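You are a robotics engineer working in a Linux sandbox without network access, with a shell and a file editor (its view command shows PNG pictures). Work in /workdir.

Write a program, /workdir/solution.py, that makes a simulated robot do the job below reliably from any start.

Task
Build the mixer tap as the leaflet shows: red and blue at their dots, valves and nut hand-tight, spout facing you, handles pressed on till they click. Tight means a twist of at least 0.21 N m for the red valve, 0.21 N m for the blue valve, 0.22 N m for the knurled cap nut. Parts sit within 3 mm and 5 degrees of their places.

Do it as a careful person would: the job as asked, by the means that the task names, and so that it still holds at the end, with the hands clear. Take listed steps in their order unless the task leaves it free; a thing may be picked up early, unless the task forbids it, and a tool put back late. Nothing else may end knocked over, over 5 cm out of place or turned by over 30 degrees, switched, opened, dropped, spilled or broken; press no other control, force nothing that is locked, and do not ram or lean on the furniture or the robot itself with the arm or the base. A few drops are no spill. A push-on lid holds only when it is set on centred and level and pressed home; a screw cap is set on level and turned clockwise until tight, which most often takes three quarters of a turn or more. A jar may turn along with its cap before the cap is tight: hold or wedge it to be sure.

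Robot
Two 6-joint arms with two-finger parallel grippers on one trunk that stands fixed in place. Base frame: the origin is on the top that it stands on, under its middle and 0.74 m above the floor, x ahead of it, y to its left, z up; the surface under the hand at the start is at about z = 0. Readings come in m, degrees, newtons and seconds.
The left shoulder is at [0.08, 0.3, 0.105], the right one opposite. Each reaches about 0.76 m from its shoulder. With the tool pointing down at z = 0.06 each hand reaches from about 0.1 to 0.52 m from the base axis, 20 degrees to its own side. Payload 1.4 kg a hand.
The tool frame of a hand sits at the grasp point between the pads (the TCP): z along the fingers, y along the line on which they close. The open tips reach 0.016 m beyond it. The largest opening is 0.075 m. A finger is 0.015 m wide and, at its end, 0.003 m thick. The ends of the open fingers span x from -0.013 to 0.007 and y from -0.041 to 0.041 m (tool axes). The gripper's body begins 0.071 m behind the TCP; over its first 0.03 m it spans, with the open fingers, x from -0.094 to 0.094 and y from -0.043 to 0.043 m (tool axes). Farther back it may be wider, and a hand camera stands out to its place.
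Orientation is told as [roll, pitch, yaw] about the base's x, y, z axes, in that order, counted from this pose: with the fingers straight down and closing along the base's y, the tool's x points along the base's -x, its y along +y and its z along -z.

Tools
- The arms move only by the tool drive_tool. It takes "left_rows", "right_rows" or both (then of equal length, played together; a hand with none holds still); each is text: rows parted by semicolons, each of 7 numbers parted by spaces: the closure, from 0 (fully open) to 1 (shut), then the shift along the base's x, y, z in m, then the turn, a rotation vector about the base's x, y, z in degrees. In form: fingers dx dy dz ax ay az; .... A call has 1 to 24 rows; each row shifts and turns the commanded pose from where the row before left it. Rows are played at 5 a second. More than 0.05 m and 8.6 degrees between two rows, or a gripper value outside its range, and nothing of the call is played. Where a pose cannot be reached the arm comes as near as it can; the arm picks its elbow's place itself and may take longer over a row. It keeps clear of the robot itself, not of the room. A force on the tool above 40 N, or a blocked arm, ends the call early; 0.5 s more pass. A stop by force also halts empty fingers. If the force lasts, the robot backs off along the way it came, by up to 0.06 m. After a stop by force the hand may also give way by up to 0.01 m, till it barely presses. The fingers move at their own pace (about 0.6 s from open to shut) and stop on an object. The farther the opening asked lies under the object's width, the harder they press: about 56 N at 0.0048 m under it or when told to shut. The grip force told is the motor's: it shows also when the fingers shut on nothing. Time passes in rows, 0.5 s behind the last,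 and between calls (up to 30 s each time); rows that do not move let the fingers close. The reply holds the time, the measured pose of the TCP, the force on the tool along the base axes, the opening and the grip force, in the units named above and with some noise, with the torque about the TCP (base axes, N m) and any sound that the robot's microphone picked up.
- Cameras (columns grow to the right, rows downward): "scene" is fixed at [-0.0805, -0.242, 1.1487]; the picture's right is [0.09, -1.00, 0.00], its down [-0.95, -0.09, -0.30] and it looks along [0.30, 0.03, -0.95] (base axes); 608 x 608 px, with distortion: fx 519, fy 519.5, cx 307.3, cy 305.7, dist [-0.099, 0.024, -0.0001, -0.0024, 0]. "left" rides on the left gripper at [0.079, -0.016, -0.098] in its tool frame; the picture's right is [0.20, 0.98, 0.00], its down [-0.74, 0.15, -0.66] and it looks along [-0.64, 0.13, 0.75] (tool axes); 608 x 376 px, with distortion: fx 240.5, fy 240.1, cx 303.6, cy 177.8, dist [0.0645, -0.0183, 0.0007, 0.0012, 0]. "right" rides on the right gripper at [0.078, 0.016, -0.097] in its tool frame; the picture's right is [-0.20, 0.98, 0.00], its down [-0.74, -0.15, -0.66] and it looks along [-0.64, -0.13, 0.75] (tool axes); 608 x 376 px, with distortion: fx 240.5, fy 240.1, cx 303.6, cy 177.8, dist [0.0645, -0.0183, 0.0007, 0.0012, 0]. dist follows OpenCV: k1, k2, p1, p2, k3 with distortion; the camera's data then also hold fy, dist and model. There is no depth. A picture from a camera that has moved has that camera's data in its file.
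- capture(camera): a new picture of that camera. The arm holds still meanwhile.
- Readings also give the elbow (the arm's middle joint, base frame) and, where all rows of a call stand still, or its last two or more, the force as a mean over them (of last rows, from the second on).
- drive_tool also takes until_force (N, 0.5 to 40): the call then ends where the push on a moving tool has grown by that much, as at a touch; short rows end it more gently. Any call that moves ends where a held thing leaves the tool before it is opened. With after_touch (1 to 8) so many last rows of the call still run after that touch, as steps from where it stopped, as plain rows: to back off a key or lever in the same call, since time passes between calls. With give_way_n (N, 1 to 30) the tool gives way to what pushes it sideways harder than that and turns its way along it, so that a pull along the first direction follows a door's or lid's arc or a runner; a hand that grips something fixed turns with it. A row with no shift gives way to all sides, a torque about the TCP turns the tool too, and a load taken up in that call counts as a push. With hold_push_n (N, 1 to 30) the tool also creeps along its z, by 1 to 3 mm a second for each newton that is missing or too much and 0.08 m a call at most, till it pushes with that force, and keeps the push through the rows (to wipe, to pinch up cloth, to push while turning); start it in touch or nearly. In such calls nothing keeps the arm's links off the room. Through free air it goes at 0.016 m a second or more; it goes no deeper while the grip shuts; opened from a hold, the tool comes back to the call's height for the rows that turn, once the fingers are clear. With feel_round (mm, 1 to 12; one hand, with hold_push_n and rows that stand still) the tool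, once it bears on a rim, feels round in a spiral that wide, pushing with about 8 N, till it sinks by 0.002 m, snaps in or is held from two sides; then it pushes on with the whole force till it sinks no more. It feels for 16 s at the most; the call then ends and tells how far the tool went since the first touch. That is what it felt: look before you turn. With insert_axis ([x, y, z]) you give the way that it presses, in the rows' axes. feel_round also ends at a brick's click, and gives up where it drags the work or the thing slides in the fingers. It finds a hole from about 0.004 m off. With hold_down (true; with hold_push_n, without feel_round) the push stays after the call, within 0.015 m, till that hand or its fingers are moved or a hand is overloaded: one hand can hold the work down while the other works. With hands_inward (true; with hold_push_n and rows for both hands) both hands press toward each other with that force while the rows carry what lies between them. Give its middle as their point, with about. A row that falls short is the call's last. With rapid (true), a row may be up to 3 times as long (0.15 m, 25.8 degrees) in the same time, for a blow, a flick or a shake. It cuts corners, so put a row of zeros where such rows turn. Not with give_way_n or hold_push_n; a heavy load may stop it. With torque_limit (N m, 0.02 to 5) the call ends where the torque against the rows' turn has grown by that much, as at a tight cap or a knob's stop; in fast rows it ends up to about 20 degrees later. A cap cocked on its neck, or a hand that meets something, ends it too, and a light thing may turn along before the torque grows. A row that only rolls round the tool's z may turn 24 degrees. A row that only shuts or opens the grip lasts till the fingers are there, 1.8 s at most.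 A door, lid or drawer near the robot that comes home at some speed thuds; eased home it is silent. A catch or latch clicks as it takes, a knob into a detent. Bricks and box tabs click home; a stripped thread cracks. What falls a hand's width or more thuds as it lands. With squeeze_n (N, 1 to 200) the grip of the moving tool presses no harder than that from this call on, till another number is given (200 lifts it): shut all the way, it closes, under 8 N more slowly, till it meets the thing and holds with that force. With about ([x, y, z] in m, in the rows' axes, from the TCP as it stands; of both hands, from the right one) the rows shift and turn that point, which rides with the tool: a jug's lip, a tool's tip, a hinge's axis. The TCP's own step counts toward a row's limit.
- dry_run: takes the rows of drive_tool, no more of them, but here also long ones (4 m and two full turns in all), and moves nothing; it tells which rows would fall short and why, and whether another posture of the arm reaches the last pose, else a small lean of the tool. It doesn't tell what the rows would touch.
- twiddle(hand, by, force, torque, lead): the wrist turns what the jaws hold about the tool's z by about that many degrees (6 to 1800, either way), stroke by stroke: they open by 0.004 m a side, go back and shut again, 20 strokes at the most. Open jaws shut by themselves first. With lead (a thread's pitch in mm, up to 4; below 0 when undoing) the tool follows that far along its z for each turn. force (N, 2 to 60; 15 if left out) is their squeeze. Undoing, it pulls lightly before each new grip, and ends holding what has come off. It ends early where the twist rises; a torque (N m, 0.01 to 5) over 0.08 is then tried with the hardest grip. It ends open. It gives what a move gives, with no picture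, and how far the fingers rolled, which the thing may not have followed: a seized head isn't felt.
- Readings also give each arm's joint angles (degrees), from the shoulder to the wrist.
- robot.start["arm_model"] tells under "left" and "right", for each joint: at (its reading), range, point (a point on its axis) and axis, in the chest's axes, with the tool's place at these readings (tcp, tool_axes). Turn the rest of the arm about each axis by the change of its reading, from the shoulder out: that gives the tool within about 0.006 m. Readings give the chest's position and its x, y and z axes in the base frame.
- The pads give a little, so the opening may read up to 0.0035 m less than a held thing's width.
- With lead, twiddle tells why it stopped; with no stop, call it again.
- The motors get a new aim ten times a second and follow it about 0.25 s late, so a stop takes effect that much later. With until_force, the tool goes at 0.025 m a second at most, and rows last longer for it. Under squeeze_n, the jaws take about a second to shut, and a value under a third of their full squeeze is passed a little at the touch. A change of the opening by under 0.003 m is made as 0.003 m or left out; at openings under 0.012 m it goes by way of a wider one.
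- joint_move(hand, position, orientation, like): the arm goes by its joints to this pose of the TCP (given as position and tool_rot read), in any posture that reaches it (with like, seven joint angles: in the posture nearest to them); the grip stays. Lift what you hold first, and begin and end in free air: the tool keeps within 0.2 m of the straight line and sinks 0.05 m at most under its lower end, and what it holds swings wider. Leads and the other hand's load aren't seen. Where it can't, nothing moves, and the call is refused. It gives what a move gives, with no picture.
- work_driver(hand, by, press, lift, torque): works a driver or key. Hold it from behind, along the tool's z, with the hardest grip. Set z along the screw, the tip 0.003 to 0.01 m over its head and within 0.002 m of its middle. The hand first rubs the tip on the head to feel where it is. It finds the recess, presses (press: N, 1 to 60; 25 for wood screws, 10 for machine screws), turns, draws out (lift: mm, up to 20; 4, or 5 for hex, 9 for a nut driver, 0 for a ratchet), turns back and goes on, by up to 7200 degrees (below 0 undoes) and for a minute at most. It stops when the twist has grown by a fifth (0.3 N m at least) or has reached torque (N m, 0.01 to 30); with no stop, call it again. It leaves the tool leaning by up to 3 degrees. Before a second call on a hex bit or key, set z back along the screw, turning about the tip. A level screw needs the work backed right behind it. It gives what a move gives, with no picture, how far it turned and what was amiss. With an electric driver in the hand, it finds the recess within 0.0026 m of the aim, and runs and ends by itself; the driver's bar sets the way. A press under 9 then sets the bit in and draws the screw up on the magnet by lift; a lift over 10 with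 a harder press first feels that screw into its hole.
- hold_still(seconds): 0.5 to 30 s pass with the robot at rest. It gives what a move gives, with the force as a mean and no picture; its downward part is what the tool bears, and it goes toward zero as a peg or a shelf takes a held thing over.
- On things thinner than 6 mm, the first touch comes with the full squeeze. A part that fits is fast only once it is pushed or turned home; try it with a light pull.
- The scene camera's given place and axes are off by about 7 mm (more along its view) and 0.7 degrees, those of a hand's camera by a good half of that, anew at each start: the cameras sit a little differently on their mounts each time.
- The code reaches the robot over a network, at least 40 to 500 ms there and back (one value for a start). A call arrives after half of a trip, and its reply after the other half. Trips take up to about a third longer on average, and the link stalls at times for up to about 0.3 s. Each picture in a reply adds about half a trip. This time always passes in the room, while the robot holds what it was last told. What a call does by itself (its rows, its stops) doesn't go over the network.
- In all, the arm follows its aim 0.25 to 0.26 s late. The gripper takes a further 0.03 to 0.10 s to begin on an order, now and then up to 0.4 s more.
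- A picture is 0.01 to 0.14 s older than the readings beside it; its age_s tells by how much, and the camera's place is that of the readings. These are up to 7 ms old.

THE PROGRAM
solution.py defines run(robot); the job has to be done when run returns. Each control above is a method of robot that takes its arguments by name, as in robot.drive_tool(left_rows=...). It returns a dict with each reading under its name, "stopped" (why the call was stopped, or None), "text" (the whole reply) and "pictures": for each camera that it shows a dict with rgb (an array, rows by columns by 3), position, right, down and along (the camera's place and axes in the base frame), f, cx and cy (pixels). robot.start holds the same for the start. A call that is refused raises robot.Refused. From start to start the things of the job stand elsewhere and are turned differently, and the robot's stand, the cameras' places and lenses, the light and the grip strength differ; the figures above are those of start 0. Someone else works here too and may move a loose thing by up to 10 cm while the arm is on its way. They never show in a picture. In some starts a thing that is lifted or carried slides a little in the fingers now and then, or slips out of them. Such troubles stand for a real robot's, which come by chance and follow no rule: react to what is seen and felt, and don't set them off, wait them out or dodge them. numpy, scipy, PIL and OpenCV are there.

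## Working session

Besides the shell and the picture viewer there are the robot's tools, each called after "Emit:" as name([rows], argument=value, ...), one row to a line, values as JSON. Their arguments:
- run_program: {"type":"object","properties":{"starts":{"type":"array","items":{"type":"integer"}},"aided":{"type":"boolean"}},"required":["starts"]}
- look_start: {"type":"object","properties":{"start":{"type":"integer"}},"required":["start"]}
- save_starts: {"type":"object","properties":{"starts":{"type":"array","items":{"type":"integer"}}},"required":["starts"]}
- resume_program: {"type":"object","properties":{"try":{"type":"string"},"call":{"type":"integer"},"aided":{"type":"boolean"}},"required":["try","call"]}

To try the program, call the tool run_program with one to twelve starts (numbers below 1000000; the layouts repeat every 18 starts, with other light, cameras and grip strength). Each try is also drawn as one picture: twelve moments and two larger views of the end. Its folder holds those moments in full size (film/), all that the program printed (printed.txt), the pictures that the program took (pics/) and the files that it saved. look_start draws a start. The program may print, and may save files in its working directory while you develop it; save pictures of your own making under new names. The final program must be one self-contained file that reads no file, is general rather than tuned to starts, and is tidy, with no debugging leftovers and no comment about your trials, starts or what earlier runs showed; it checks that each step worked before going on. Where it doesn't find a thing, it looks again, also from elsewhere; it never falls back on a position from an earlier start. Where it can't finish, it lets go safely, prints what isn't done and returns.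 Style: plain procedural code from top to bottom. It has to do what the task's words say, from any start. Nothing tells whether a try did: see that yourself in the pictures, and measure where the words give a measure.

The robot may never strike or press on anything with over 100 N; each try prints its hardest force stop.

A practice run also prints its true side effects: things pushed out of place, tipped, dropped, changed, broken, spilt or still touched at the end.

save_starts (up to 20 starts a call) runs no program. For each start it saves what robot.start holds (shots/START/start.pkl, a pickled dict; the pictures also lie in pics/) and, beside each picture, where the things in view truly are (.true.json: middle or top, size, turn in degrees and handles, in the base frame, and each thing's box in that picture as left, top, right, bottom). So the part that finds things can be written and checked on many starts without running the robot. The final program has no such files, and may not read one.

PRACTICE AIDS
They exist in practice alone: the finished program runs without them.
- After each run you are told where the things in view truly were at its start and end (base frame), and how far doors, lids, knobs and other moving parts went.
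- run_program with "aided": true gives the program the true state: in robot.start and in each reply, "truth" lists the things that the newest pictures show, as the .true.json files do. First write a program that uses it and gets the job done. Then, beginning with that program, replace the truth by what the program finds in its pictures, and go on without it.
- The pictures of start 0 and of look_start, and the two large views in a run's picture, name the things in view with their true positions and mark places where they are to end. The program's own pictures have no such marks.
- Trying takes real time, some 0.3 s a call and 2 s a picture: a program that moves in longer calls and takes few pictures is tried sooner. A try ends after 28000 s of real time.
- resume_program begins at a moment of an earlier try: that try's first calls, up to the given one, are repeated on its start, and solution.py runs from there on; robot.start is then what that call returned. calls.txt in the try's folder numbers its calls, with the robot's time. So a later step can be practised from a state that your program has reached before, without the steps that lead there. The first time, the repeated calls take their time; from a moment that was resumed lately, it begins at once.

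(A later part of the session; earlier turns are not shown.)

View /workdir/v/a.png

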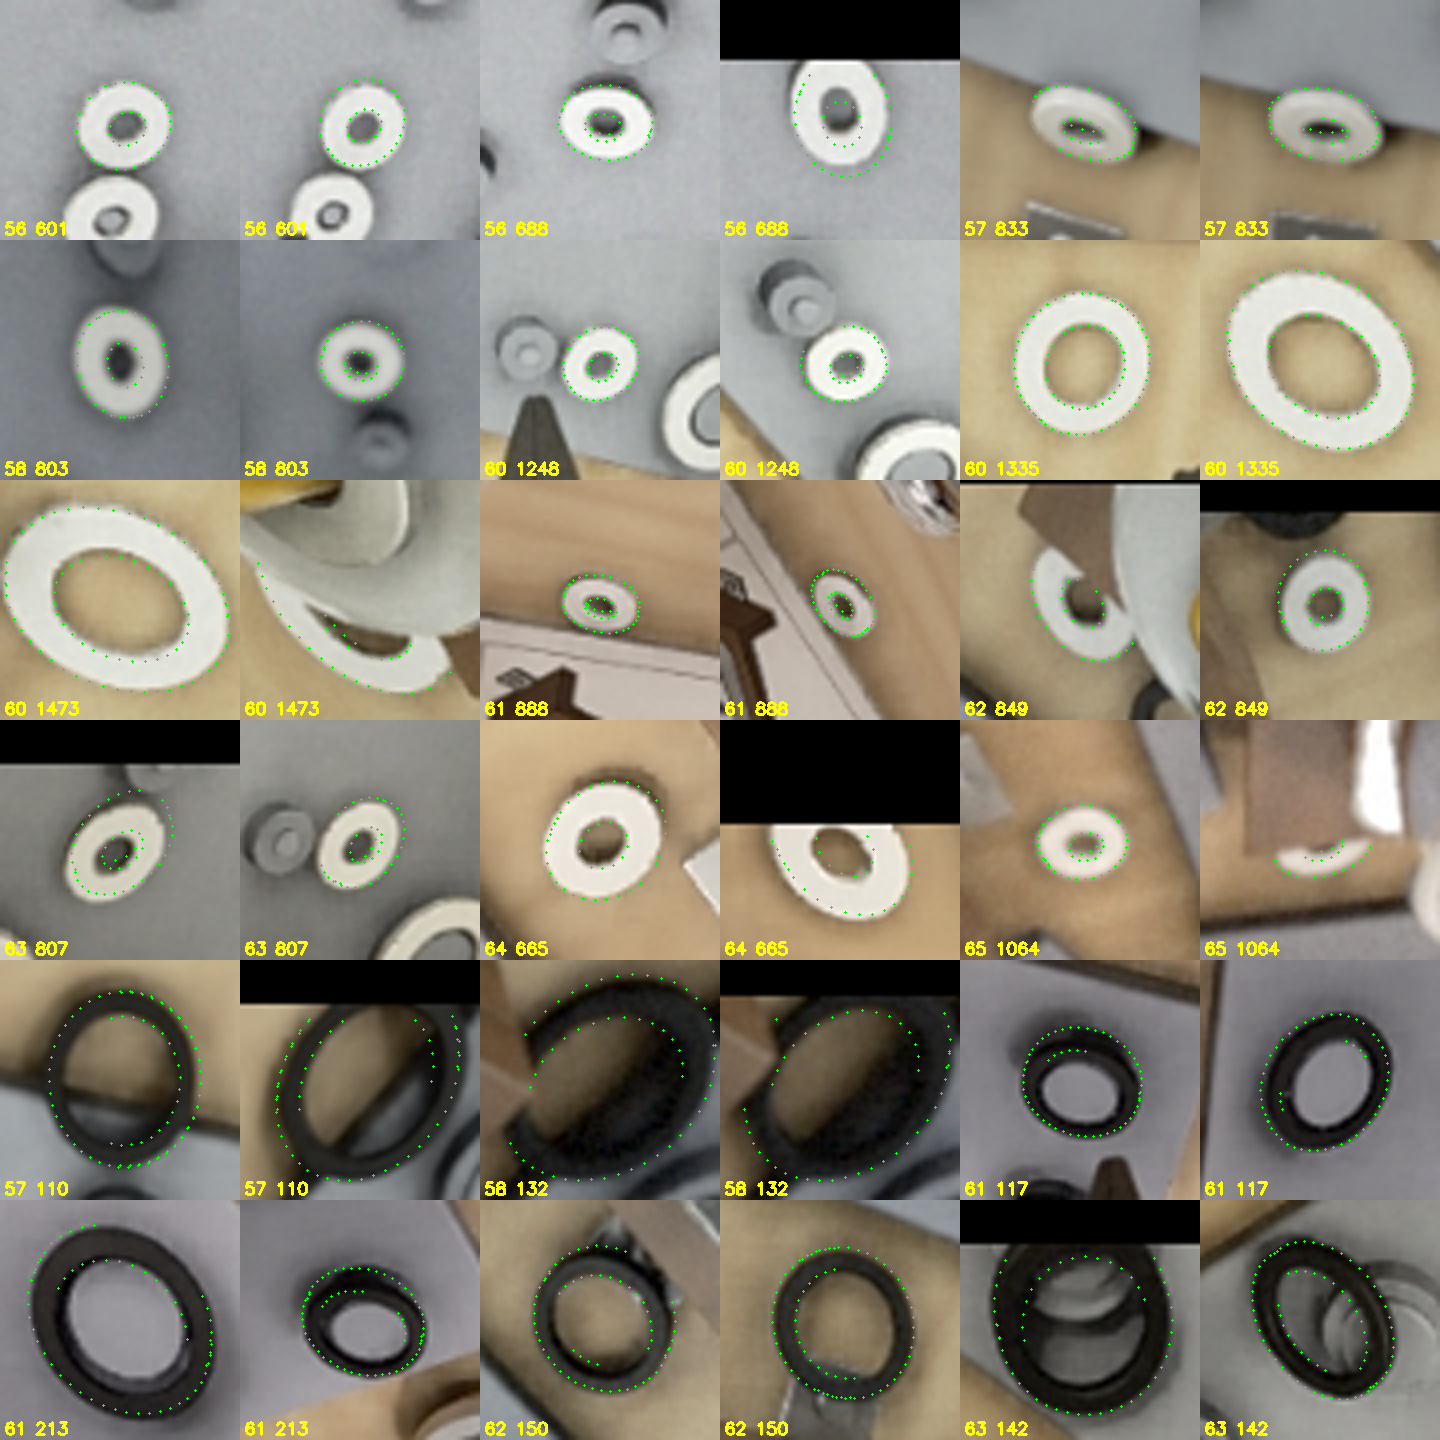

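```bash
cd /workdir; ls; wc -l src/*.py; cat src/f_find.py
```

```text
ba.py
body.pkl
cal.py
cam.py
d1.py
d2.py
dev_head.py
dev_truth.py
dr.py
ds.py
e1.py
e2.py
e3.py
e4.py
e5.py
e6.py
e7.py
e8.py
e9.py
ed.py
errfit.py
fb.py
fd.py
ffit.py
ffit2.py
ffit3.py
ffit4.py
fm.py
g1.py
g2.py
g3.py
g4.py
g5.py
g6.py
g7.py
g8.py
g9.py
gfit.py
hb.py
kin.py
lg.py
lib0.py
mk.py
mont.py
mv.py
off.py
p1.py
pics
pk.py
rg.py
runall.sh
runs
s1.py
s2.py
shots
sl.py
sol_027.py
solution.py
sp.py
src
src_025
src_027
src_030
src_031
st.py
start0
t.py
t0.py
t1.py
t10.py
t11.py
t12.py
t13.py
t2.py
t3.py
t4.py
t5.py
t6.py
t7.py
t8.py
t9.py
truepose.py
v
x.py
xv.py
   193 src/a_base.py
   217 src/b_move.py
   245 src/c_see.py
   169 src/d_shapes.py
   191 src/e_calib.py
   367 src/f_find.py
   160 src/g_plan.py
   218 src/h_handle.py
   338 src/i_steps.py
   156 src/j_run.py
  2254 total
# ---------------------------------------------------------------- finding the loose things

MAP_X, MAP_Y = np.arange(-360, 301, 2.0), np.arange(-350, 401, 2.0)
PLACES = grid(MAP_X[::2], MAP_Y[::2], [20])
NEAR = shift(grid(*[np.arange(-4.5, 4.6, 1.5)] * 2, [0]))


def tones(rgb):
    """Redness, blueness and brightness on a log scale, counted from the table's."""
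    r, g, b = np.moveaxis(np.log(rgb + np.float32(6)), -1, 0)
    return np.stack([r - g, b - g, g], axis=-1) - S.table_tone


def has_colour(rgb, colour):
    red, blue, light = np.moveaxis(tones(rgb), -1, 0)
    plain = blue - red > 0.27
    return {"plain": plain, "grey": (blue - red > 0.36) & (light < 0.3) & (light > -0.7) & (blue > 0.2),
            "white": plain & (light > 0.1), "black": light < -0.55,
            "red": (red > 0.3) & (blue > -0.05), "blue": (blue > 0.55) & (red < -0.3),
            "brass": (blue < -0.2) | (light > 0.4)}[colour]


def uncovered(view, solids):
    """The free part of a picture without what these cylinders cover."""
    free = view.free.copy()
    circle = rim(1, 0)[:, :2]
    for solid in solids:
        across = circle @ np.linalg.svd((solid[3:6] - solid[:3])[None])[2][1:] * (solid[6] + 2)
        local = carry(inverse(view.eye), np.r_[solid[:3] + across, solid[3:6] + across])
        if local[:, 2].max() > 20:
            cv2.fillConvexPoly(free, cv2.convexHull(pixels(view, local).clip(-3000, 3000).astype(np.int32)), 0)
    return free


def table_map(views):
    """The table from above: at each place the middle one of the colours that the pictures show there."""
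    places = grid(MAP_X, MAP_Y, [8])
    layers = np.full((len(views), len(places), 3), np.inf, np.float32)
    for layer, view in zip(layers, views):
        uv = project(view, places)
        seen = (sample(uncovered(view, TAP_SOLIDS), uv, cv2.INTER_NEAREST) > 0) & (length(places - origin(view.eye)) < 430)
        layer[seen] = sample(view.rgb, uv[seen])
    count = np.isfinite(layers[..., 0]).sum(0)
    layers.sort(axis=0)
    middle = np.nan_to_num(layers[np.maximum(count - 1, 0) // 2, np.arange(len(places))], posinf=0)
    return middle.reshape(len(MAP_X), len(MAP_Y), 3), (count > 0).reshape(len(MAP_X), len(MAP_Y))


def find_slab(evidence, half, yaws, border=(8, 8, 8)):
    """The pose of the rectangle that is most marked on the map inside and least along its border."""
    reach = int(max(half) / 2) + 12
    offsets = grid(*[np.arange(-reach, reach + 1) * 2.0] * 2, [0])
    best, best_score = None, 0.0
    for yaw in yaws:
        x, y, _ = carry(spin(2, -yaw), offsets).T
        inside = (abs(x) < half[0]) & (abs(y) < half[1])
        around = (x > -half[0] - border[0]) & (x < half[0] + border[1]) & (abs(y) < half[1] + border[2]) & ~inside
        kernel = (inside / inside.sum() - around / around.sum()).reshape(2 * reach + 1, -1)
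        scores = cv2.filter2D(evidence.astype(np.float32), -1, kernel, borderType=cv2.BORDER_CONSTANT)
        i, j = np.unravel_index(scores.argmax(), scores.shape)
        if scores[i, j] > best_score:
            best, best_score = shift([MAP_X[i], MAP_Y[j], 0]) @ spin(2, yaw), scores[i, j]
    note("slab", half, best_score, numbers(best))  #D
    return best if best_score > 0.4 else None


def circle_seeds(view, free, radii, height):
    """Where level circles of these radii and this height may lie, by the votes of the picture's edges."""
    field = edge_map(view)
    strength = length(field) * free
    rows, columns = np.nonzero(strength > 0.25)
    angle = np.arctan2(field[rows, columns, 1], field[rows, columns, 0]) / 2
    uv = np.c_[columns, rows]
    if len(uv) == 0:
        return np.zeros((0, 3))
    points = on_level(view, uv, height)
    along = on_level(view, uv + np.c_[-np.sin(angle), np.cos(angle)], height) - points
    weights = strength[rows, columns] * np.minimum(length(along), 3) * (length(points - origin(view.eye)) < 400)
    normal = np.cross(unit(along), UP)
    votes = sum(np.histogram2d(*(points + way * r * normal)[:, :2].T, (MAP_X, MAP_Y), weights=weights)[0]
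                for r in radii for way in (1, -1))
    votes = cv2.GaussianBlur(votes, (0, 0), 0.7)
    peaks = np.argwhere((votes == cv2.dilate(votes, np.ones((7, 7)))) & (votes > 0.12 * sum(radii)))
    peaks = peaks[np.argsort(-votes[tuple(peaks.T)])[:60]]
    return np.c_[MAP_X[peaks[:, 0]] + 1, MAP_Y[peaks[:, 1]] + 1, np.full(len(peaks), height)]


def colour_seeds(view, free, colour, height, smallest, largest):
    mask = has_colour(cv2.GaussianBlur(view.rgb, (0, 0), 0.8), colour) & (free > 0)
    points = [(on_level(view, uv, height)[0], uv, area) for uv, area in zip(*blobs(mask))]
    return [point for point, uv, area in points if smallest < patch_radius(view, uv, area, point) < largest]


def paint_share(view, sort, pose):
    """How much of a thing's marked points shows the colours that it should."""
    shares = []
    for colour, points in sort.paint:
        uv = project(view, carry(pose, points))
        uv = uv[is_free(view, uv)]
        shares.append(has_colour(sample(view.rgb, uv), colour).mean() if len(uv) else 0.7)
    return np.mean(shares)


def peg_seats():
    return [carry(tray.pose, [x, y, PEG_SEAT]) for tray in known("tray") for x, y, _ in PEGS]


def grounded(sort, pose):
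    """A standing part, whose outline tells little of its distance, set on what it stands on."""
    for seat in peg_seats() * (sort.height < 6):
        if length(origin(pose) - seat) < 11:
            return shift(seat)
    level = min(sort.supports, key=lambda support: abs(support - pose[2, 3]))
    if tilt(pose) < 12 and pose[2, 3] < level + min(sort.height, 8):
        return shift([pose[0, 3], pose[1, 3], level]) @ spin(2, yaw_of(pose))
    return pose


def likeliest(view, sort, poses, hiding):
    return max((best_pose(view, sort.form, NEAR @ pose, hiding) for pose in poses), key=lambda best: best[1])[0]


def judge(view, sort, poses, hiding):
    """Fits a thing at the best of some poses and scores how well the picture bears it out."""
    pose = likeliest(view, sort, poses, hiding)
    lean, up = (0.2, 0.15) if sort.falls and tilt(pose) < 12 else (3, 2)
    found = fit([view], sort.form, pose, [lean, lean, 8, 4, 4, up], shift(carry(pose, sort.middle)), hiding,
                reaches=(3, 2, 1.5, 1.5))
    return scored(view, sort, found, hiding)


def scored(view, sort, found, hiding):
    """Adds to a fit how much of the thing shows, and how well its edges and its colours agree with the picture."""
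    points, ways = seen_outline(view, sort.form, found.pose, hiding)
    found.share = len(points) / max(len(outline(sort.form, origin(inverse(found.pose) @ view.eye))[0]), 1)
    found.edges = found.evidence = 0.0
    if len(points) > 7:
        scores, uv = edge_scores(view, points, ways), project(view, points)
        crowding = np.exp(-0.02 * length(uv[:, None] - uv) ** 2).sum(1)
        found.edges, found.evidence = scores.mean(), np.sum((scores - 0.15) / crowding)
    paint = 0.7 if sort.falls and tilt(found.pose) > 40 else paint_share(view, sort, found.pose)
    found.score = found.edges * min(0.25 + paint, 1)
    return found


def lying(point, level, yaws):
    """Poses of a part on its side with this level of its axis at the point."""
    return shift(point) @ spin(2, yaws) @ spin(1, 90) @ shift([0, 0, -level])


def supports(point):
    """The heights at which a thing could rest at this place."""
    if not (MAP_X[0] < point[0] < MAP_X[-1] and MAP_Y[0] < point[1] < 337) or distances(point, S.leaflet).min() < 0:
        return []
    levels = [0]
    for item in S.things:
        if item.kind.name in SLABS:
            outside = (abs(carry(inverse(item.pose), point)[:2]) - SLABS[item.kind.name]).max()
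            if outside < 6:
                levels = levels[:int(outside > -12)] + [item.kind.height]
    return levels


def guesses(view, free, sort):
    """Groups of poses, one group for each place in the picture where such a thing may be."""
    groups = []
    for support in sort.supports:
        if sort.name.endswith("valve"):
            found = [lying(point, 25, np.arange(0, 360, 12))
                     for point in colour_seeds(view, free, sort.colour, support + 15.3, 9, 30)]
            found += [[shift(point - 25 * UP)] for point in colour_seeds(view, free, sort.colour, support + 25, 9, 30)]
        elif sort.name.endswith("handle"):
            found = [shift(point - 28 * UP) @ spin(2, np.arange(0, 90, 8))
                     for point in colour_seeds(view, free, sort.colour, support + 28, 4, 12)]
        else:
            found = [shift(point - sort.top * UP) @ spin(2, np.arange(0, 360, 7 if sort.symmetry else 360))
                     for point in circle_seeds(view, free, sort.radii, support + sort.top)]
        groups += [poses for poses in found if support in supports(carry(poses[0], sort.middle))][:4]
    return groups + [[shift(seat)] for seat in peg_seats() if sort.height < 6 and is_free(view, project(view, seat))]


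def nearest_views(views, point):
    showing = [view for view in views if is_free(view, project(view, point))]
    return sorted(showing, key=lambda view: length(origin(view.eye) - point))[:8]


def polished(views, sort, pose, hiding):
    """The pose near this one that fits all pictures at once, for a fallen thing that may lean on something."""
    views = nearest_views(views, carry(pose, sort.middle))
    noise = np.random.default_rng(0).normal(size=(1201, 6))
    noise[600] = 0
    for turn_by, shift_by, blur in ((12, 5, 2.5), (10, 3, 2), (6, 2, 1.5), (4, 1.2, 1.2), (2, 0.7, 1), (1, 0.4, 1)):
        pivot = shift(carry(pose, balls_of(sort)[:, :3].mean(0)))
        poses = pivot @ motion(noise * np.repeat([turn_by, shift_by], 3)) @ inverse(pivot) @ pose
        pose = poses[np.argmax(sum(pose_scores(blurred(view, blur), sort.form, poses, hiding) for view in views))]
    return pose


def agreement(views, sort, pose, hiding):
    """Fits a thing in all pictures that should show it; returns its mean pose and its mean score."""
    middle = carry(pose, sort.middle)
    finds = [(v, judge(v, sort, [pose], hiding)) for v in nearest_views(views, middle)]
    finds = [(found, found.share**2 * (150 / max(length(origin(v.eye) - middle), 150)) ** 2)
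             for v, found in finds if found.share > 0.4]
    if not finds:
        return pose, 0.0
    scores, weights = np.array([found.score for found, _ in finds]), np.array([weight for _, weight in finds])
    pivot = shift(middle)
    moves = numbers(inverse(pivot) @ np.array([found.pose for found, _ in finds]) @ inverse(pose) @ pivot)
    move = np.average(moves, axis=0, weights=weights * np.maximum(scores, 0.01) ** 4)
    return pivot @ motion(move) @ inverse(pivot) @ pose, scores @ weights / (weights.sum() + 0.05)


def standing_finds(views, sort, hiding):
    return [judge(view, sort, poses, hiding)
            for view in views for poses in guesses(view, uncovered(view, hiding), sort)]


def busy_map(views, hiding):
    """How many edges that no known thing explains the pictures show over each place on the table."""
    total, count = np.zeros(len(PLACES)), np.ones(len(PLACES))
    for view in views:
        free, uv = uncovered(view, hiding), project(view, PLACES)
        seen = (sample(free, uv, cv2.INTER_NEAREST) > 0) & (length(PLACES - origin(view.eye)) < 380)
        total += sample(cv2.GaussianBlur(length(edge_map(view)) * free, (0, 0), 4), uv) * seen
        count += seen
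    return cv2.GaussianBlur((total / count).reshape(len(MAP_X[::2]), -1), (0, 0), 2)


def busy_places(views, hiding):
    """The places where something unknown shows that was not there at first."""
    busy = busy_map(views, hiding) - 0.7 * S.first_busy
    peaks = np.flatnonzero((busy == cv2.dilate(busy, np.ones((11, 11)))) & (busy > 0.025))
    return [place for place in PLACES[peaks[np.argsort(-busy.ravel()[peaks])]] if supports(place)][:7]


def toppled_finds(views, sort, hiding):
    """Fits a part on its side or on its head round each place that shows something unknown."""
    finds = []
    for place in busy_places(views, hiding):
        showing = [v for v in views if is_free(v, project(v, place + 15 * NEAR[:, :3, 3] / 4.5)).all()
                   and not hidden(place[None], origin(v.eye), TAP_SOLIDS, -10)[0]]
        for view in sorted(showing, key=lambda v: length((origin(v.eye) - place) * [1, 1, 0.5]))[:2]:
            soft = blurred(view, 1.5)
            for slope, roll in sort.falls:
                fallen = lifted(laid(sort, slope, roll), max(supports(place)))
                reaches = abs(carry(fallen, balls_of(sort)[:, :3])[:, :2]).max(0) + 6
                offsets = shift(grid(*[np.arange(-reach, reach, 3) for reach in reaches], [0]))
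                tries = [best_pose(soft, sort.form, shift(place * [1, 1, 0]) @ spin(2, yaw) @ offsets @ fallen, hiding)
                         for yaw in np.arange(0, 360 if slope < 150 else 90, 7.5)]
                poses = [pose for pose, _ in sorted(tries, key=lambda t: -t[1])[:3]]
                if not sort.symmetry:
                    poses.append(poses[0] @ shift(sort.height * UP) @ spin(1, 180))
                finds += [judge(view, sort, [pose], hiding) for pose in poses]
    return finds


def candidates(views, sort, finder):
    """The poses at which the pictures may show a thing of this kind, with their scores, the likeliest first."""
    hiding = screens()
    finds = [found for found in finder(views, sort, hiding) if found.score > 0.15 and found.share > 0.45]
    poses = []
    for found in sorted(finds, key=lambda f: -f.score * min(f.share, 0.8)):
        if all(length(carry(found.pose, sort.form.solids[-1, 3:6]) - carry(p, sort.form.solids[-1, 3:6])) > 9 for p in poses):
            poses.append(found.pose)
    return sorted((agreement(views, sort, pose, hiding) for pose in poses[:7]), key=lambda c: -c[1])


def find_furnishings(views):
    """Finds the leaflet, the tray, the spout's rest and the near edge of the other kit on a map of the table."""
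    picture, seen = table_map(views)
    S.table_tone = S.table_tone + np.median(tones(picture[seen]), axis=0)
    leaflet = find_slab(has_colour(picture, "white") & seen, (8, 215), np.arange(-20, 21), (10, 0, 12))
    if leaflet is not None:
        S.leaflet = leaflet_blocks(leaflet, 222)
    grey = has_colour(picture, "grey") & seen
    for sort in (TRAY, REST):
        yaw = sum(yaw_of(item.pose) for item in known(sort.name))
        pose = find_slab(grey, SLABS[sort.name], yaw + np.arange(-45, 46) * (2 if sort is REST else 1))
        if pose is not None:
            S.things = [item for item in S.things if item.kind is not sort] + [thing(sort, pose)]
            grey &= (distances(grid(MAP_X, MAP_Y, [0]), blocks_of(S.things[-1])[-1:]) > 8).reshape(grey.shape)
    other = cv2.morphologyEx((has_colour(picture, "plain") | ~seen).astype(np.uint8), cv2.MORPH_OPEN, np.ones((5, 5)))
    places = grid(MAP_X[::4], MAP_Y[::4], [0])[other[::4, ::4].ravel() > 0]
    places = places[(abs(places[:, 1] - 342) < 22) & (abs(places[:, 0]) < 200)]
    slabs = [b for item in S.things if item.kind.name in SLABS for b in blocks_of(item)]
    S.clutter = [pillar(place, 5, 55) for place in places[distances(places, S.leaflet + slabs).min(1) > 14]]


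def missing(sort):
    return sum(job.kind is sort for job in STEPS) - sum(item.kind is sort for item in S.things)


def is_decoy(sort, pose, score):
    """Whether what looks like a part is an empty holder on the tray, or something else that was there at first."""
    middle = carry(pose, sort.middle)
    if sort.falls and sort.symmetry != 1 and any(length((middle - seat)[:2]) < 18 for seat in peg_seats()):
        return True
    return (all(length(middle - place) > 35 for place in S.first_places)
            and agreement(S.first_views, sort, pose, TAP_SOLIDS)[1] > 0.7 * score)


def doubts(sort, pose):
    """How often a part of this kind has been reached for in vain at this place."""
    return sum(name == sort.name and length(place - carry(pose, sort.middle)) < 15 for name, place in S.in_vain)


def add_things(views, sort, finders, least):
    """Notes the missing things of a kind that the pictures show."""
    found = [pair for finder in finders if missing(sort) for pair in candidates(views, sort, finder)]
    for pose, score in sorted(found, key=lambda pair: -pair[1] * 0.75 ** doubts(sort, pair[0])):
        others = [carry(item.pose, item.kind.middle) for item in S.things if item.kind.name in KINDS]
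        alone = all(length(carry(pose, sort.middle) - other) > 22 for other in others)
        note("  candidate", sort.name, score, alone, numbers(pose)) if len(finders) > 1 and missing(sort) else 0  #D
        if (missing(sort) and alone and score * 0.75 ** doubts(sort, pose) > least
                and not is_decoy(sort, pose, score)):
            pose = polished(views, sort, pose, screens()) if S.first_views else pose
            note("polished", tilt(pose), numbers(pose))  #D
            S.things.append(thing(sort, pose, score=score))
            S.clutter = [b for b in S.clutter if distances(np.array([*b[:2], 0]), blocks_of(S.things[-1])).min() > 12]
            note("found", sort.name, score, numbers(pose))  #D
            truth_of(S.things[-1]) if len(S.first_places) else 0  #D


def take_stock(views, strictness):
    """Brings the list of the things on the table up to date."""
    find_furnishings(views)
    for item in [item for item in S.things if item.kind.name in KINDS and not item.fitted]:
        if agreement(views, item.kind, item.pose, screens(item))[1] < 0.6 * min(item.kind.least, item.score):
            S.things.remove(item)
    for sort in KINDS.values():
        add_things(views, sort, [standing_finds] * (not S.first_views), sort.least)
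    for sort in KINDS.values():
        add_things(views, sort, [standing_finds] + [toppled_finds] * bool(sort.falls), strictness * sort.least)
    for rest, spout in zip(known("rest"), known("spout")):
        if length(origin(rest.pose) - origin(spout.pose)) < 130 and rest.pose[:3, 0] @ spout.pose[:3, 0] < 0:
            rest.pose = rest.pose @ spin(2, 180)
    if not S.first_views and not any(missing(sort) for sort in KINDS.values()):
        S.first_views, S.first_busy = views, busy_map(views, screens())
        S.first_places = [carry(item.pose, item.kind.middle) for item in S.things if item.kind.name in KINDS]


def survey(centre, radius, most):
    """Pictures that show each place on the table within the radius twice."""
    cells = grid(np.arange(-340, 281, 35), np.arange(-335, 331, 35), [20])
    foot = origin(arm_foot(S.errors))
    cells = cells[(length((cells - centre)[:, :2]) < radius) & (length(cells - foot) > 100) & (length(cells - foot) < 660)
                  & (cells[:, 0] > foot[0] - 30) & (distances(cells, ROOM + S.leaflet).min(1) > 0)]
    q = lookouts()
    q = q[S.chance.random(len(q)) < 0.7]
    seen, distance, eyes = in_sight(q, cells)
    seen &= (distance < 380) & ((eyes[:, 2, 3, None] - 20) / distance > 0.6)
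    useful = seen.sum(1) > 0.2 * seen.sum(1).max()
    q, seen, eyes = q[useful], seen[useful], eyes[useful]
    seen &= ~np.array([hidden(cells, origin(eye), TAP_SOLIDS, -8) for eye in eyes])
    need, chosen, views = np.full(len(cells), 2), [], []
    while len(chosen) < most and (seen @ need**2).max() > 1:
        best = np.argmax(seen @ need**2)
        chosen.append(q[best])
        need = np.maximum(need - seen[best], 0)
        seen[abs(q - q[best]).max(1) < 25] = False
    while chosen:
        if try_travel(chosen.pop(np.argmin([abs(goal - S.q).max() for goal in chosen]))):
            views.append(look())
    return views
```

```bash
cd /workdir; cat src/d_shapes.py; cat mk.py; cat ds.py
```

```text
# ---------------------------------------------------------------- the things of the job

PLATE_TOP, SOCKET_TOP, BOSS_TOP, POST_TOP, STUD_TOP = 62.2, 81.4, 85.0, 117.0, 130.0
SOCKETS = {"red": (0.0, 76.0), "blue": (0.0, -76.0)}
DOTS = np.array([[-11, 38.1, PLATE_TOP], [-11, -38.1, PLATE_TOP]])
TAP = shape(
    [rim(r, z, at) for at in SOCKETS.values() for r, z in ((16, SOCKET_TOP), (9.3, BOSS_TOP))]
    + [rim(6.8, PLATE_TOP, dot) for dot in DOTS] + [rim(10.9, POST_TOP), rim(4.9, STUD_TOP)]
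    + [line((x, -79, PLATE_TOP), (x, 92, PLATE_TOP)) for x in (-27, 27)]
    + [rim(27, PLATE_TOP, (0, -79), 180, 360), line((-13, 106, PLATE_TOP), (13, 106, PLATE_TOP)),
       rim(14, PLATE_TOP, (13, 92), 0, 90), rim(14, PLATE_TOP, (-13, 92), 90, 180)],
    [rod(16, 65, SOCKET_TOP, at) for at in SOCKETS.values()] + [rod(10.9, 65, POST_TOP), rod(4.9, POST_TOP, STUD_TOP)],
    [rod(10.8, 62, BOSS_TOP, at) for at in SOCKETS.values()])
TAP_SOLIDS = np.r_[TAP.solids, [rod(27, 40, PLATE_TOP, (0, y)) for y in np.linspace(-79, 79, 7)],
                   [bar((x, -120, z), (x, 120, z), r) for x, z, r in ((0, 25, 30), (-36, 38, 9), (36, 38, 9))],
                   [bar((-45, y, z), (45, y, z), 10) for y in (-111, 111) for z in (10, 24, 37)]]
ROOM = [block((0, 0), (45, 120), 46), block((0, 0), (12, 140), 4), block((0, 0), (27, 106), PLATE_TOP, 14),
        pillar((0, 0), 11, POST_TOP), pillar((0, 0), 5, STUD_TOP),
        *[pillar(at, 16, BOSS_TOP) for at in SOCKETS.values()],
        block((0, -850), (2000, 500), 900),
        block((0, 864), (2000, 500), 55), block((0, 900), (2000, 500), 120)]
HEADROOM = block((0, 0), (2000, 2000), 45)  # kept on the way, for things that may have been moved


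def flat_ring(outer, inner, low, high, shaded=True):
    """A ring with eased edges. Where it is shaded, the upper edge of its hole shows all round."""
    rims = [rim(inner, high), rim(outer, high), rim(outer, low), rim(inner + 0.5, low)]
    return shape(rims[:shaded], solids=[rod(outer, low, high, bore=inner)], soft=rims[shaded:])


def grip_at(level, width, reach, frame=np.eye(4), step=10):
    """A way to hold a part, at a level on its axis or in a frame that starts from there.

    The fingers shut along y, turned about z by steps, and their tips reach so far past the origin.
    """
    frame = shift(level * UP) @ frame
    return Record(frame=frame, point=origin(frame), width=width, reach=reach, step=step)


def kind(name, form, height, grips=(), paint=(), squeeze=200, colour=None, symmetry=0, falls=()):
    """A kind of thing.

    Its first grip is the one by which it is fitted.
    A fall is the tilt and the roll at which a part of chrome comes to lie when it topples.
    """
    top = form.edges[0, 2]
    return Record(name=name, form=form, height=height, grips=grips, squeeze=squeeze, falls=falls,
                  paint=[(shade, points[:, :3]) for shade, points in paint], colour=colour, symmetry=symmetry,
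                  middle=np.array([0, 0, height / 2]), least=0.45 if height < 6 else 0.3, top=top,
                  supports=(0, 8 if name == "spout" else 10),
                  radii=np.unique(length(form.edges[abs(form.edges[:, 2] - top) < 0.5, :2]).round(1)))


SPOKES = [bar((a * x, a * y, 21), (b * x, b * y, 21), radius)
          for a, b, radius in ((10, 19, 2.3), (21.5, 24.5, 4.1)) for x, y in ((1, 0), (0, 1), (-1, 0), (0, -1))]
KNOB_ENDS = [moved_lines(rim(3.6, 24.5), shift(21 * UP) @ spin(2, yaw) @ spin(1, 90)) for yaw in (0, 90, 180, 270)]
TUBE_PATH = [(17, 19.4), (40, 27.7), (82, 60.5), (103, 63), (117, 53), (117, 30)]
TUBE = [bar((a[0], 0, a[1]), (b[0], 0, b[1]), 7.4) for a, b in zip(TUBE_PATH, TUBE_PATH[1:])]
VALVE = shape([rim(8.55, 0.4), rim(14.9, 16.2), rim(14.9, 33.1), rim(6.95, 38.3), rim(3.9, 61.2)],
              [rod(8.6, 0.4, 16.2), rod(15.1, 16.2, 33.1), rod(6.95, 33.1, 38.3), rod(3.9, 38.3, 61.2)])
SHROUD = shape([rim(7.7, 46.4), rim(22, 0), rim(18.6, 0), rim(22, 42.5)], [rod(22, 0, 42.5)],
               [rod(20.3, 40, 46.2)], [rim(20.3, 46.2)])
SPOUT = shape([rim(17.5, 48.7), rim(11.5, 48.7), rim(17.5, 0), rim(11.5, 0)], [rod(17.5, 0, 48.2)] + TUBE)
NUT = shape([rim(15.8, 18.9), rim(17.5, 0), rim(5.5, 0)], [rod(17.5, 0, 14.7)], [rod(15.8, 14, 18.9), rod(6, 18, 22)])
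HANDLE = shape([rim(8.5, 29.1), rim(10.3, 26.6), rim(10.5, 0.2)] + KNOB_ENDS, [rod(10.55, 0.2, 16)] + SPOKES,
               [rod(9, 15, 25), rod(10.3, 24, 26.6), rod(8.5, 24, 29.1)])
VALVE_GRIPS = [grip_at(26, 30, 5), grip_at(8, 17, 5), grip_at(50, 7.5, 4)]
SPOUT_GRIPS = [grip_at(34, 35.5, 12), grip_at(39, 35.5, 7)] + [
    grip_at(z, 15.5, 5, shift([x, 0, 0]) @ spin(1, slope), 20) for x, z, slope in ((52, 37, 52), (72, 52.7, 52))]
HANDLE_GRIPS = [grip_at(21, 50, 6, step=90)] + [
    grip_at(21, 39.5, 5, spin(2, yaw) @ shift([15, 0, 0]), 180) for yaw in (45, 135, 225, 315)]
SHROUD_GRIPS = [grip_at(30, 44, 9), grip_at(14, 44, 9), grip_at(23, 46.4, -6, spin(0, 90), 180)]
NUT_GRIPS = [grip_at(10, 35, 5.5), grip_at(10, 21, -3, spin(0, 90), 180)]
KINDS = {k.name: k for k in [
    *[kind(colour + " valve", VALVE, 62, VALVE_GRIPS,
           [(colour, rim(10, 25)), ("brass", line((0, 0, 46), (0, 0, 60), step=2))], colour=colour)
      for colour in SOCKETS],
    kind("large ring", flat_ring(19, 11.5, 0.25, 3.75), 4, [grip_at(2, 37.5, 4), grip_at(2, 37.5, 0)],
         [("white", rim(15, 4))], 12),
    kind("small ring", flat_ring(11.05, 4.55, 0.25, 3.75), 4, [grip_at(2, 21.5, 5.5), grip_at(2, 21.5, 0)],
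         [("white", rim(8, 4))], 12),
    kind("washer", flat_ring(16.8, 12.25, 0.45, 4.55, False), 5, [grip_at(2.5, 34, 3.5), grip_at(2.5, 34, 0)],
         [("black", rim(14, 5))], 5),
    kind("spout", SPOUT, 48.7, SPOUT_GRIPS, [("plain", rim(14.5, 48.7))], symmetry=1,
         falls=[(slope, roll) for slope in (90, 55, 25) for roll in (84, -84)]),
    *[kind(colour + " handle", HANDLE, 28, HANDLE_GRIPS, [(colour, rim(5, 29))], colour=colour, symmetry=4,
           falls=[(63, 45), (180, 0)]) for colour in SOCKETS],
    kind("shroud", SHROUD, 46.4, SHROUD_GRIPS, [("plain", rim(14, 46))], falls=[(90, 0), (180, 0)]),
    kind("nut", NUT, 22, NUT_GRIPS, [("plain", np.r_[rim(4, 21.5), rim(11, 20.5)])], falls=[(90, 0), (172, 0)])]}

PEG_SEAT = 18.0
PEGS = [(x, y, r) for x, r in ((-100, 15), (-33, 13.5), (35, 9), (100, 15)) for y in (-32, 32)]
TRAY = kind("tray", shape([line((-135, -62.5, 10), (135, -62.5, 10), (135, 62.5, 10), (-135, 62.5, 10),
                                (-135, -62.5, 10), step=8)], solids=[rod(r, 10, 21.5, (x, y)) for x, y, r in PEGS]), 10)
REST = kind("rest", shape([line((-100, -35, 8), (100, -35, 8), (100, 35, 8), (-100, 35, 8), (-100, -35, 8), step=8)],
                          solids=[rod(12, 8, 43, (64, 0))]), 8)
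SLABS = {"tray": (135, 62.5), "rest": (100, 35)}


def thing(sort, pose, fitted=None, score=1.0):
    """A thing at a pose; fitted names the step that has put it on the tap, score tells how well it showed."""
    return Record(kind=sort, pose=pose, fitted=fitted, score=score)


def leaflet_blocks(foot, half_width):
    """The leaflet, which leans back from its foot, as a flight of steps."""
    return [block(carry(foot, [300, 0, 0]), (312 - 0.57 * low, half_width), low + 30, 0, azimuth(foot[:3, 0]))
            for low in range(0, 280, 30)]


def blocks_of(item):
    """A thing as obstacles."""
    blocks = []
    for solid in moved_solids(item.kind.form.solids, item.pose):
        a, b, radius = solid[:3], solid[3:6], solid[6]
        level = length(unit(b - a)[:2])
        half = length((b - a)[:2]) / 2 + radius * np.sqrt(max(1 - level**2, 0))
        blocks.append(block((a + b) / 2, (half, radius), max(a[2], b[2]) + radius * level,
                            min(half, radius) * (level < 0.7), azimuth(b - a)))
    if item.kind.name in SLABS:
        blocks.append(block(origin(item.pose), SLABS[item.kind.name], item.kind.height, 0, azimuth(item.pose[:3, 0])))
    return blocks


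def balls_of(sort):
    """Balls along the rims of a thing's cylinders."""
    balls = []
    for solid in sort.form.solids:
        a, b, radius = solid[:3], solid[3:6], solid[6]
        across = np.linalg.svd((b - a)[None])[2][1:]
        size = min(radius, length(b - a) / 2, 5)
        circle = rim(radius - size, 0)[::2, :2] @ across if radius > 8 else np.zeros((1, 3))
        for middle in (a + size * unit(b - a), b - size * unit(b - a)):
            balls.append(np.c_[middle + circle, np.full(len(circle), size if radius > 8 else radius)])
    return np.concatenate(balls)


def laid(sort, slope, roll):
    """The pose of a part on the table over the origin, tilted by the slope and rolled about its axis."""
    balls = balls_of(sort)
    pose = spin(1, slope) @ spin(2, roll) @ shift(-(balls[:, :3].max(0) + balls[:, :3].min(0)) / 2)
    return lifted(pose, (balls[:, 3] - carry(pose, balls[:, :3])[:, 2]).max())


def known(name):
    return [item for item in S.things if item.kind.name == name and not item.fitted]


def moving_balls():
    balls = hand_balls(S.opening)
    if S.held:
        load = balls_of(S.held.kind)
        balls = np.r_[balls, np.c_[carry(S.hold, load[:, :3]), load[:, 3]]]
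    return balls


def obstacles(without=None):
    base = origin(arm_foot(S.errors)) - origin(ARM_FOOT)
    blocks = [block((0, 0), (2000, 2000), S.unknown), pillar(base, 45, 900), pillar(origin(arm_foot(S.errors)), 55, 90)]
    others = [item for item in S.things if item not in (without, S.held)]
    return blocks + ROOM + S.leaflet + S.clutter + [b for item in others for b in blocks_of(item)]


def screens(without=None):
    """The cylinders that may hide something from the camera."""
    return np.concatenate([TAP_SOLIDS] + [moved_solids(item.kind.form.solids, item.pose)
                                          for item in S.things if item is not without])


import sys,glob,base64,zlib
def core(): return ''.join(open(f).read() for f in sorted(glob.glob('/workdir/src/*.py')))
if __name__=='__main__':
    s=core()
    if sys.argv[1]=='final':
        s='\n'.join(l for l in s.split('\n') if not l.rstrip().endswith('#D')).rstrip()+'\n'
    else:
        st=repr(base64.b64encode(zlib.compress(open(sys.argv[2],'rb').read())).decode()) if len(sys.argv)>2 else None
        s+=open('/workdir/dev_head.py').read()+open(sys.argv[1]).read()+f'\ndef run(robot): dev_run(robot,body,{st})\n'
    compile(s,'solution.py','exec');open('/workdir/solution.py','w').write(s)
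# replays the search after each drop
exec(open('/workdir/off.py').read());exec(open('xv.py').read());exec(os.environ.get('X',''))
import re
def events(pats,names):
    for run in sorted(r[5:] for p in pats.split(',') for r in glob.glob('runs/%s*'%p)):
        L=open(f'runs/{run}/log.txt').read().split('\n');cp=None
        for i,l in enumerate(L):
            m=re.match(r'\[(\d+)\] checkpoint (\w+)',l)
            if m: cp=m[2]
            m=re.match(r'\[(\d+)\] TROUBLE the (.*) slipped out',l)
            if m and (not names or m[2].endswith(names)):
                end=next(int(re.match(r'\[(\d+)\]',x)[1]) for x in L[i+1:] if re.match(r'\[\d+\] slab',x))
                yield run,cp,int(m[1]),end,m[2]
def setup(run,cp,n,end,name):
    C=calls(run);n0=restore(run,'cal');first=[load_view(run,k,C) for k in shots(C) if k<=n0];restore(run,cp);sort=KINDS[name]
    k=[k for k in pickle.load(open(f'runs/{run}/kept.pkl','rb')) if k['call']<=n and k['tag']=='inspect'][-1]
    S.things=[i for i in S.things if i.pose[2,3]>-100]
    S.things.remove(min(known(name),key=lambda i:length(origin(i.pose)-origin(k['items'][0][1]))))
    if not hasattr(S,'first_places') or not len(S.first_places): S.first_busy=busy_map(first,screens());S.first_places=[carry(i.pose,i.kind.middle) for i in S.things]
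    S.first_views=first;S.in_vain=[];S.slack=0;S.held=None
    ns=[k for k in shots(C) if n<k<=end];views=[load_view(run,k,C) for k in ns]
    others=[carry(i.pose,sort.middle) for i in S.things if i.kind is sort]
    T=[t for k in ns for t in truth_things(C[k]['reply'].get('truth') or []) if t[0]==name and all(length(t[1]-o)>12 for o in others)]
    S.robot=Record(count=end,truth=[]);return views,sort,T[-1] if T else None
def one(run,cp,n,end,name):
    global LOG,truth_of,easiest
    LOG=io.StringIO();truth_of=lambda i:0;easiest=lambda p:p[:1]
    views,sort,t=setup(run,cp,n,end,name);old=list(S.things);t0=time.time()
    take_stock(views,1);new=[i for i in S.things if i.kind is sort and i not in old];t1=time.time()-t0
    o='%s %4d %-11s true %s tilt %s'%(run[-2:],n,name,t[1].round() if t else None,t and t[3]);ims=[]
    if new:
        i=new[0];e=carry(i.pose,sort.middle if name!='spout' else [54,0,38])-(t[1] if t else 0)
        o+=' | err %s tilt %.0f score %.2f %.0fs'%(e.round(1),tilt(i.pose),i.score,t1)
        if os.environ.get('PLAN'):
            job=next(j for j in STEPS if j.kind is sort and not fitted_by(j));S.things=[x for x in S.things if x.kind is not sort or x is i or x.fitted];S.tried=[];t0=time.time()
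            try: p,d=next_plan(job);o+=' | %s cost %.0f grip %d lean %d slack %d to tilt %.0f'%('direct' if d else 'move',p.cost,sort.grips.index(p.grip),p.lean,S.slack,tilt(p.goal))
            except Failed as f: o+=' | NO PLAN'
            o+=' %.0fs'%(time.time()-t0)
        c=carry(i.pose,balls_of(sort)[:,:3].mean(0));h=75 if name=='spout' else 30 if sort.height<6 else 45
        ims=[overlay(v,[(sort.form,i.pose,screens(i))],c,h,120/h) for v in nearest_views(views,c)[:2]]
    else: o+=' | NOT FOUND %.0fs'%t1
    return o,ims,'%s %d'%(run[-2:],n)
if __name__=='__main__':
    import multiprocessing as mp
    E=sorted(events(sys.argv[1],tuple(sys.argv[2].split(',')) if len(sys.argv)>2 else None),key=lambda e:e[4].split()[-1])
    with mp.Pool(2) as p: R=p.starmap(one,E,1)
    for o,_,_ in R: print(re.sub(r'\[ +','[',o))
    I=[(im,l) for _,ims,l in R for im in ims][:36];mont([i for i,_ in I],6,'v/a.png',[l for _,l in I])
```

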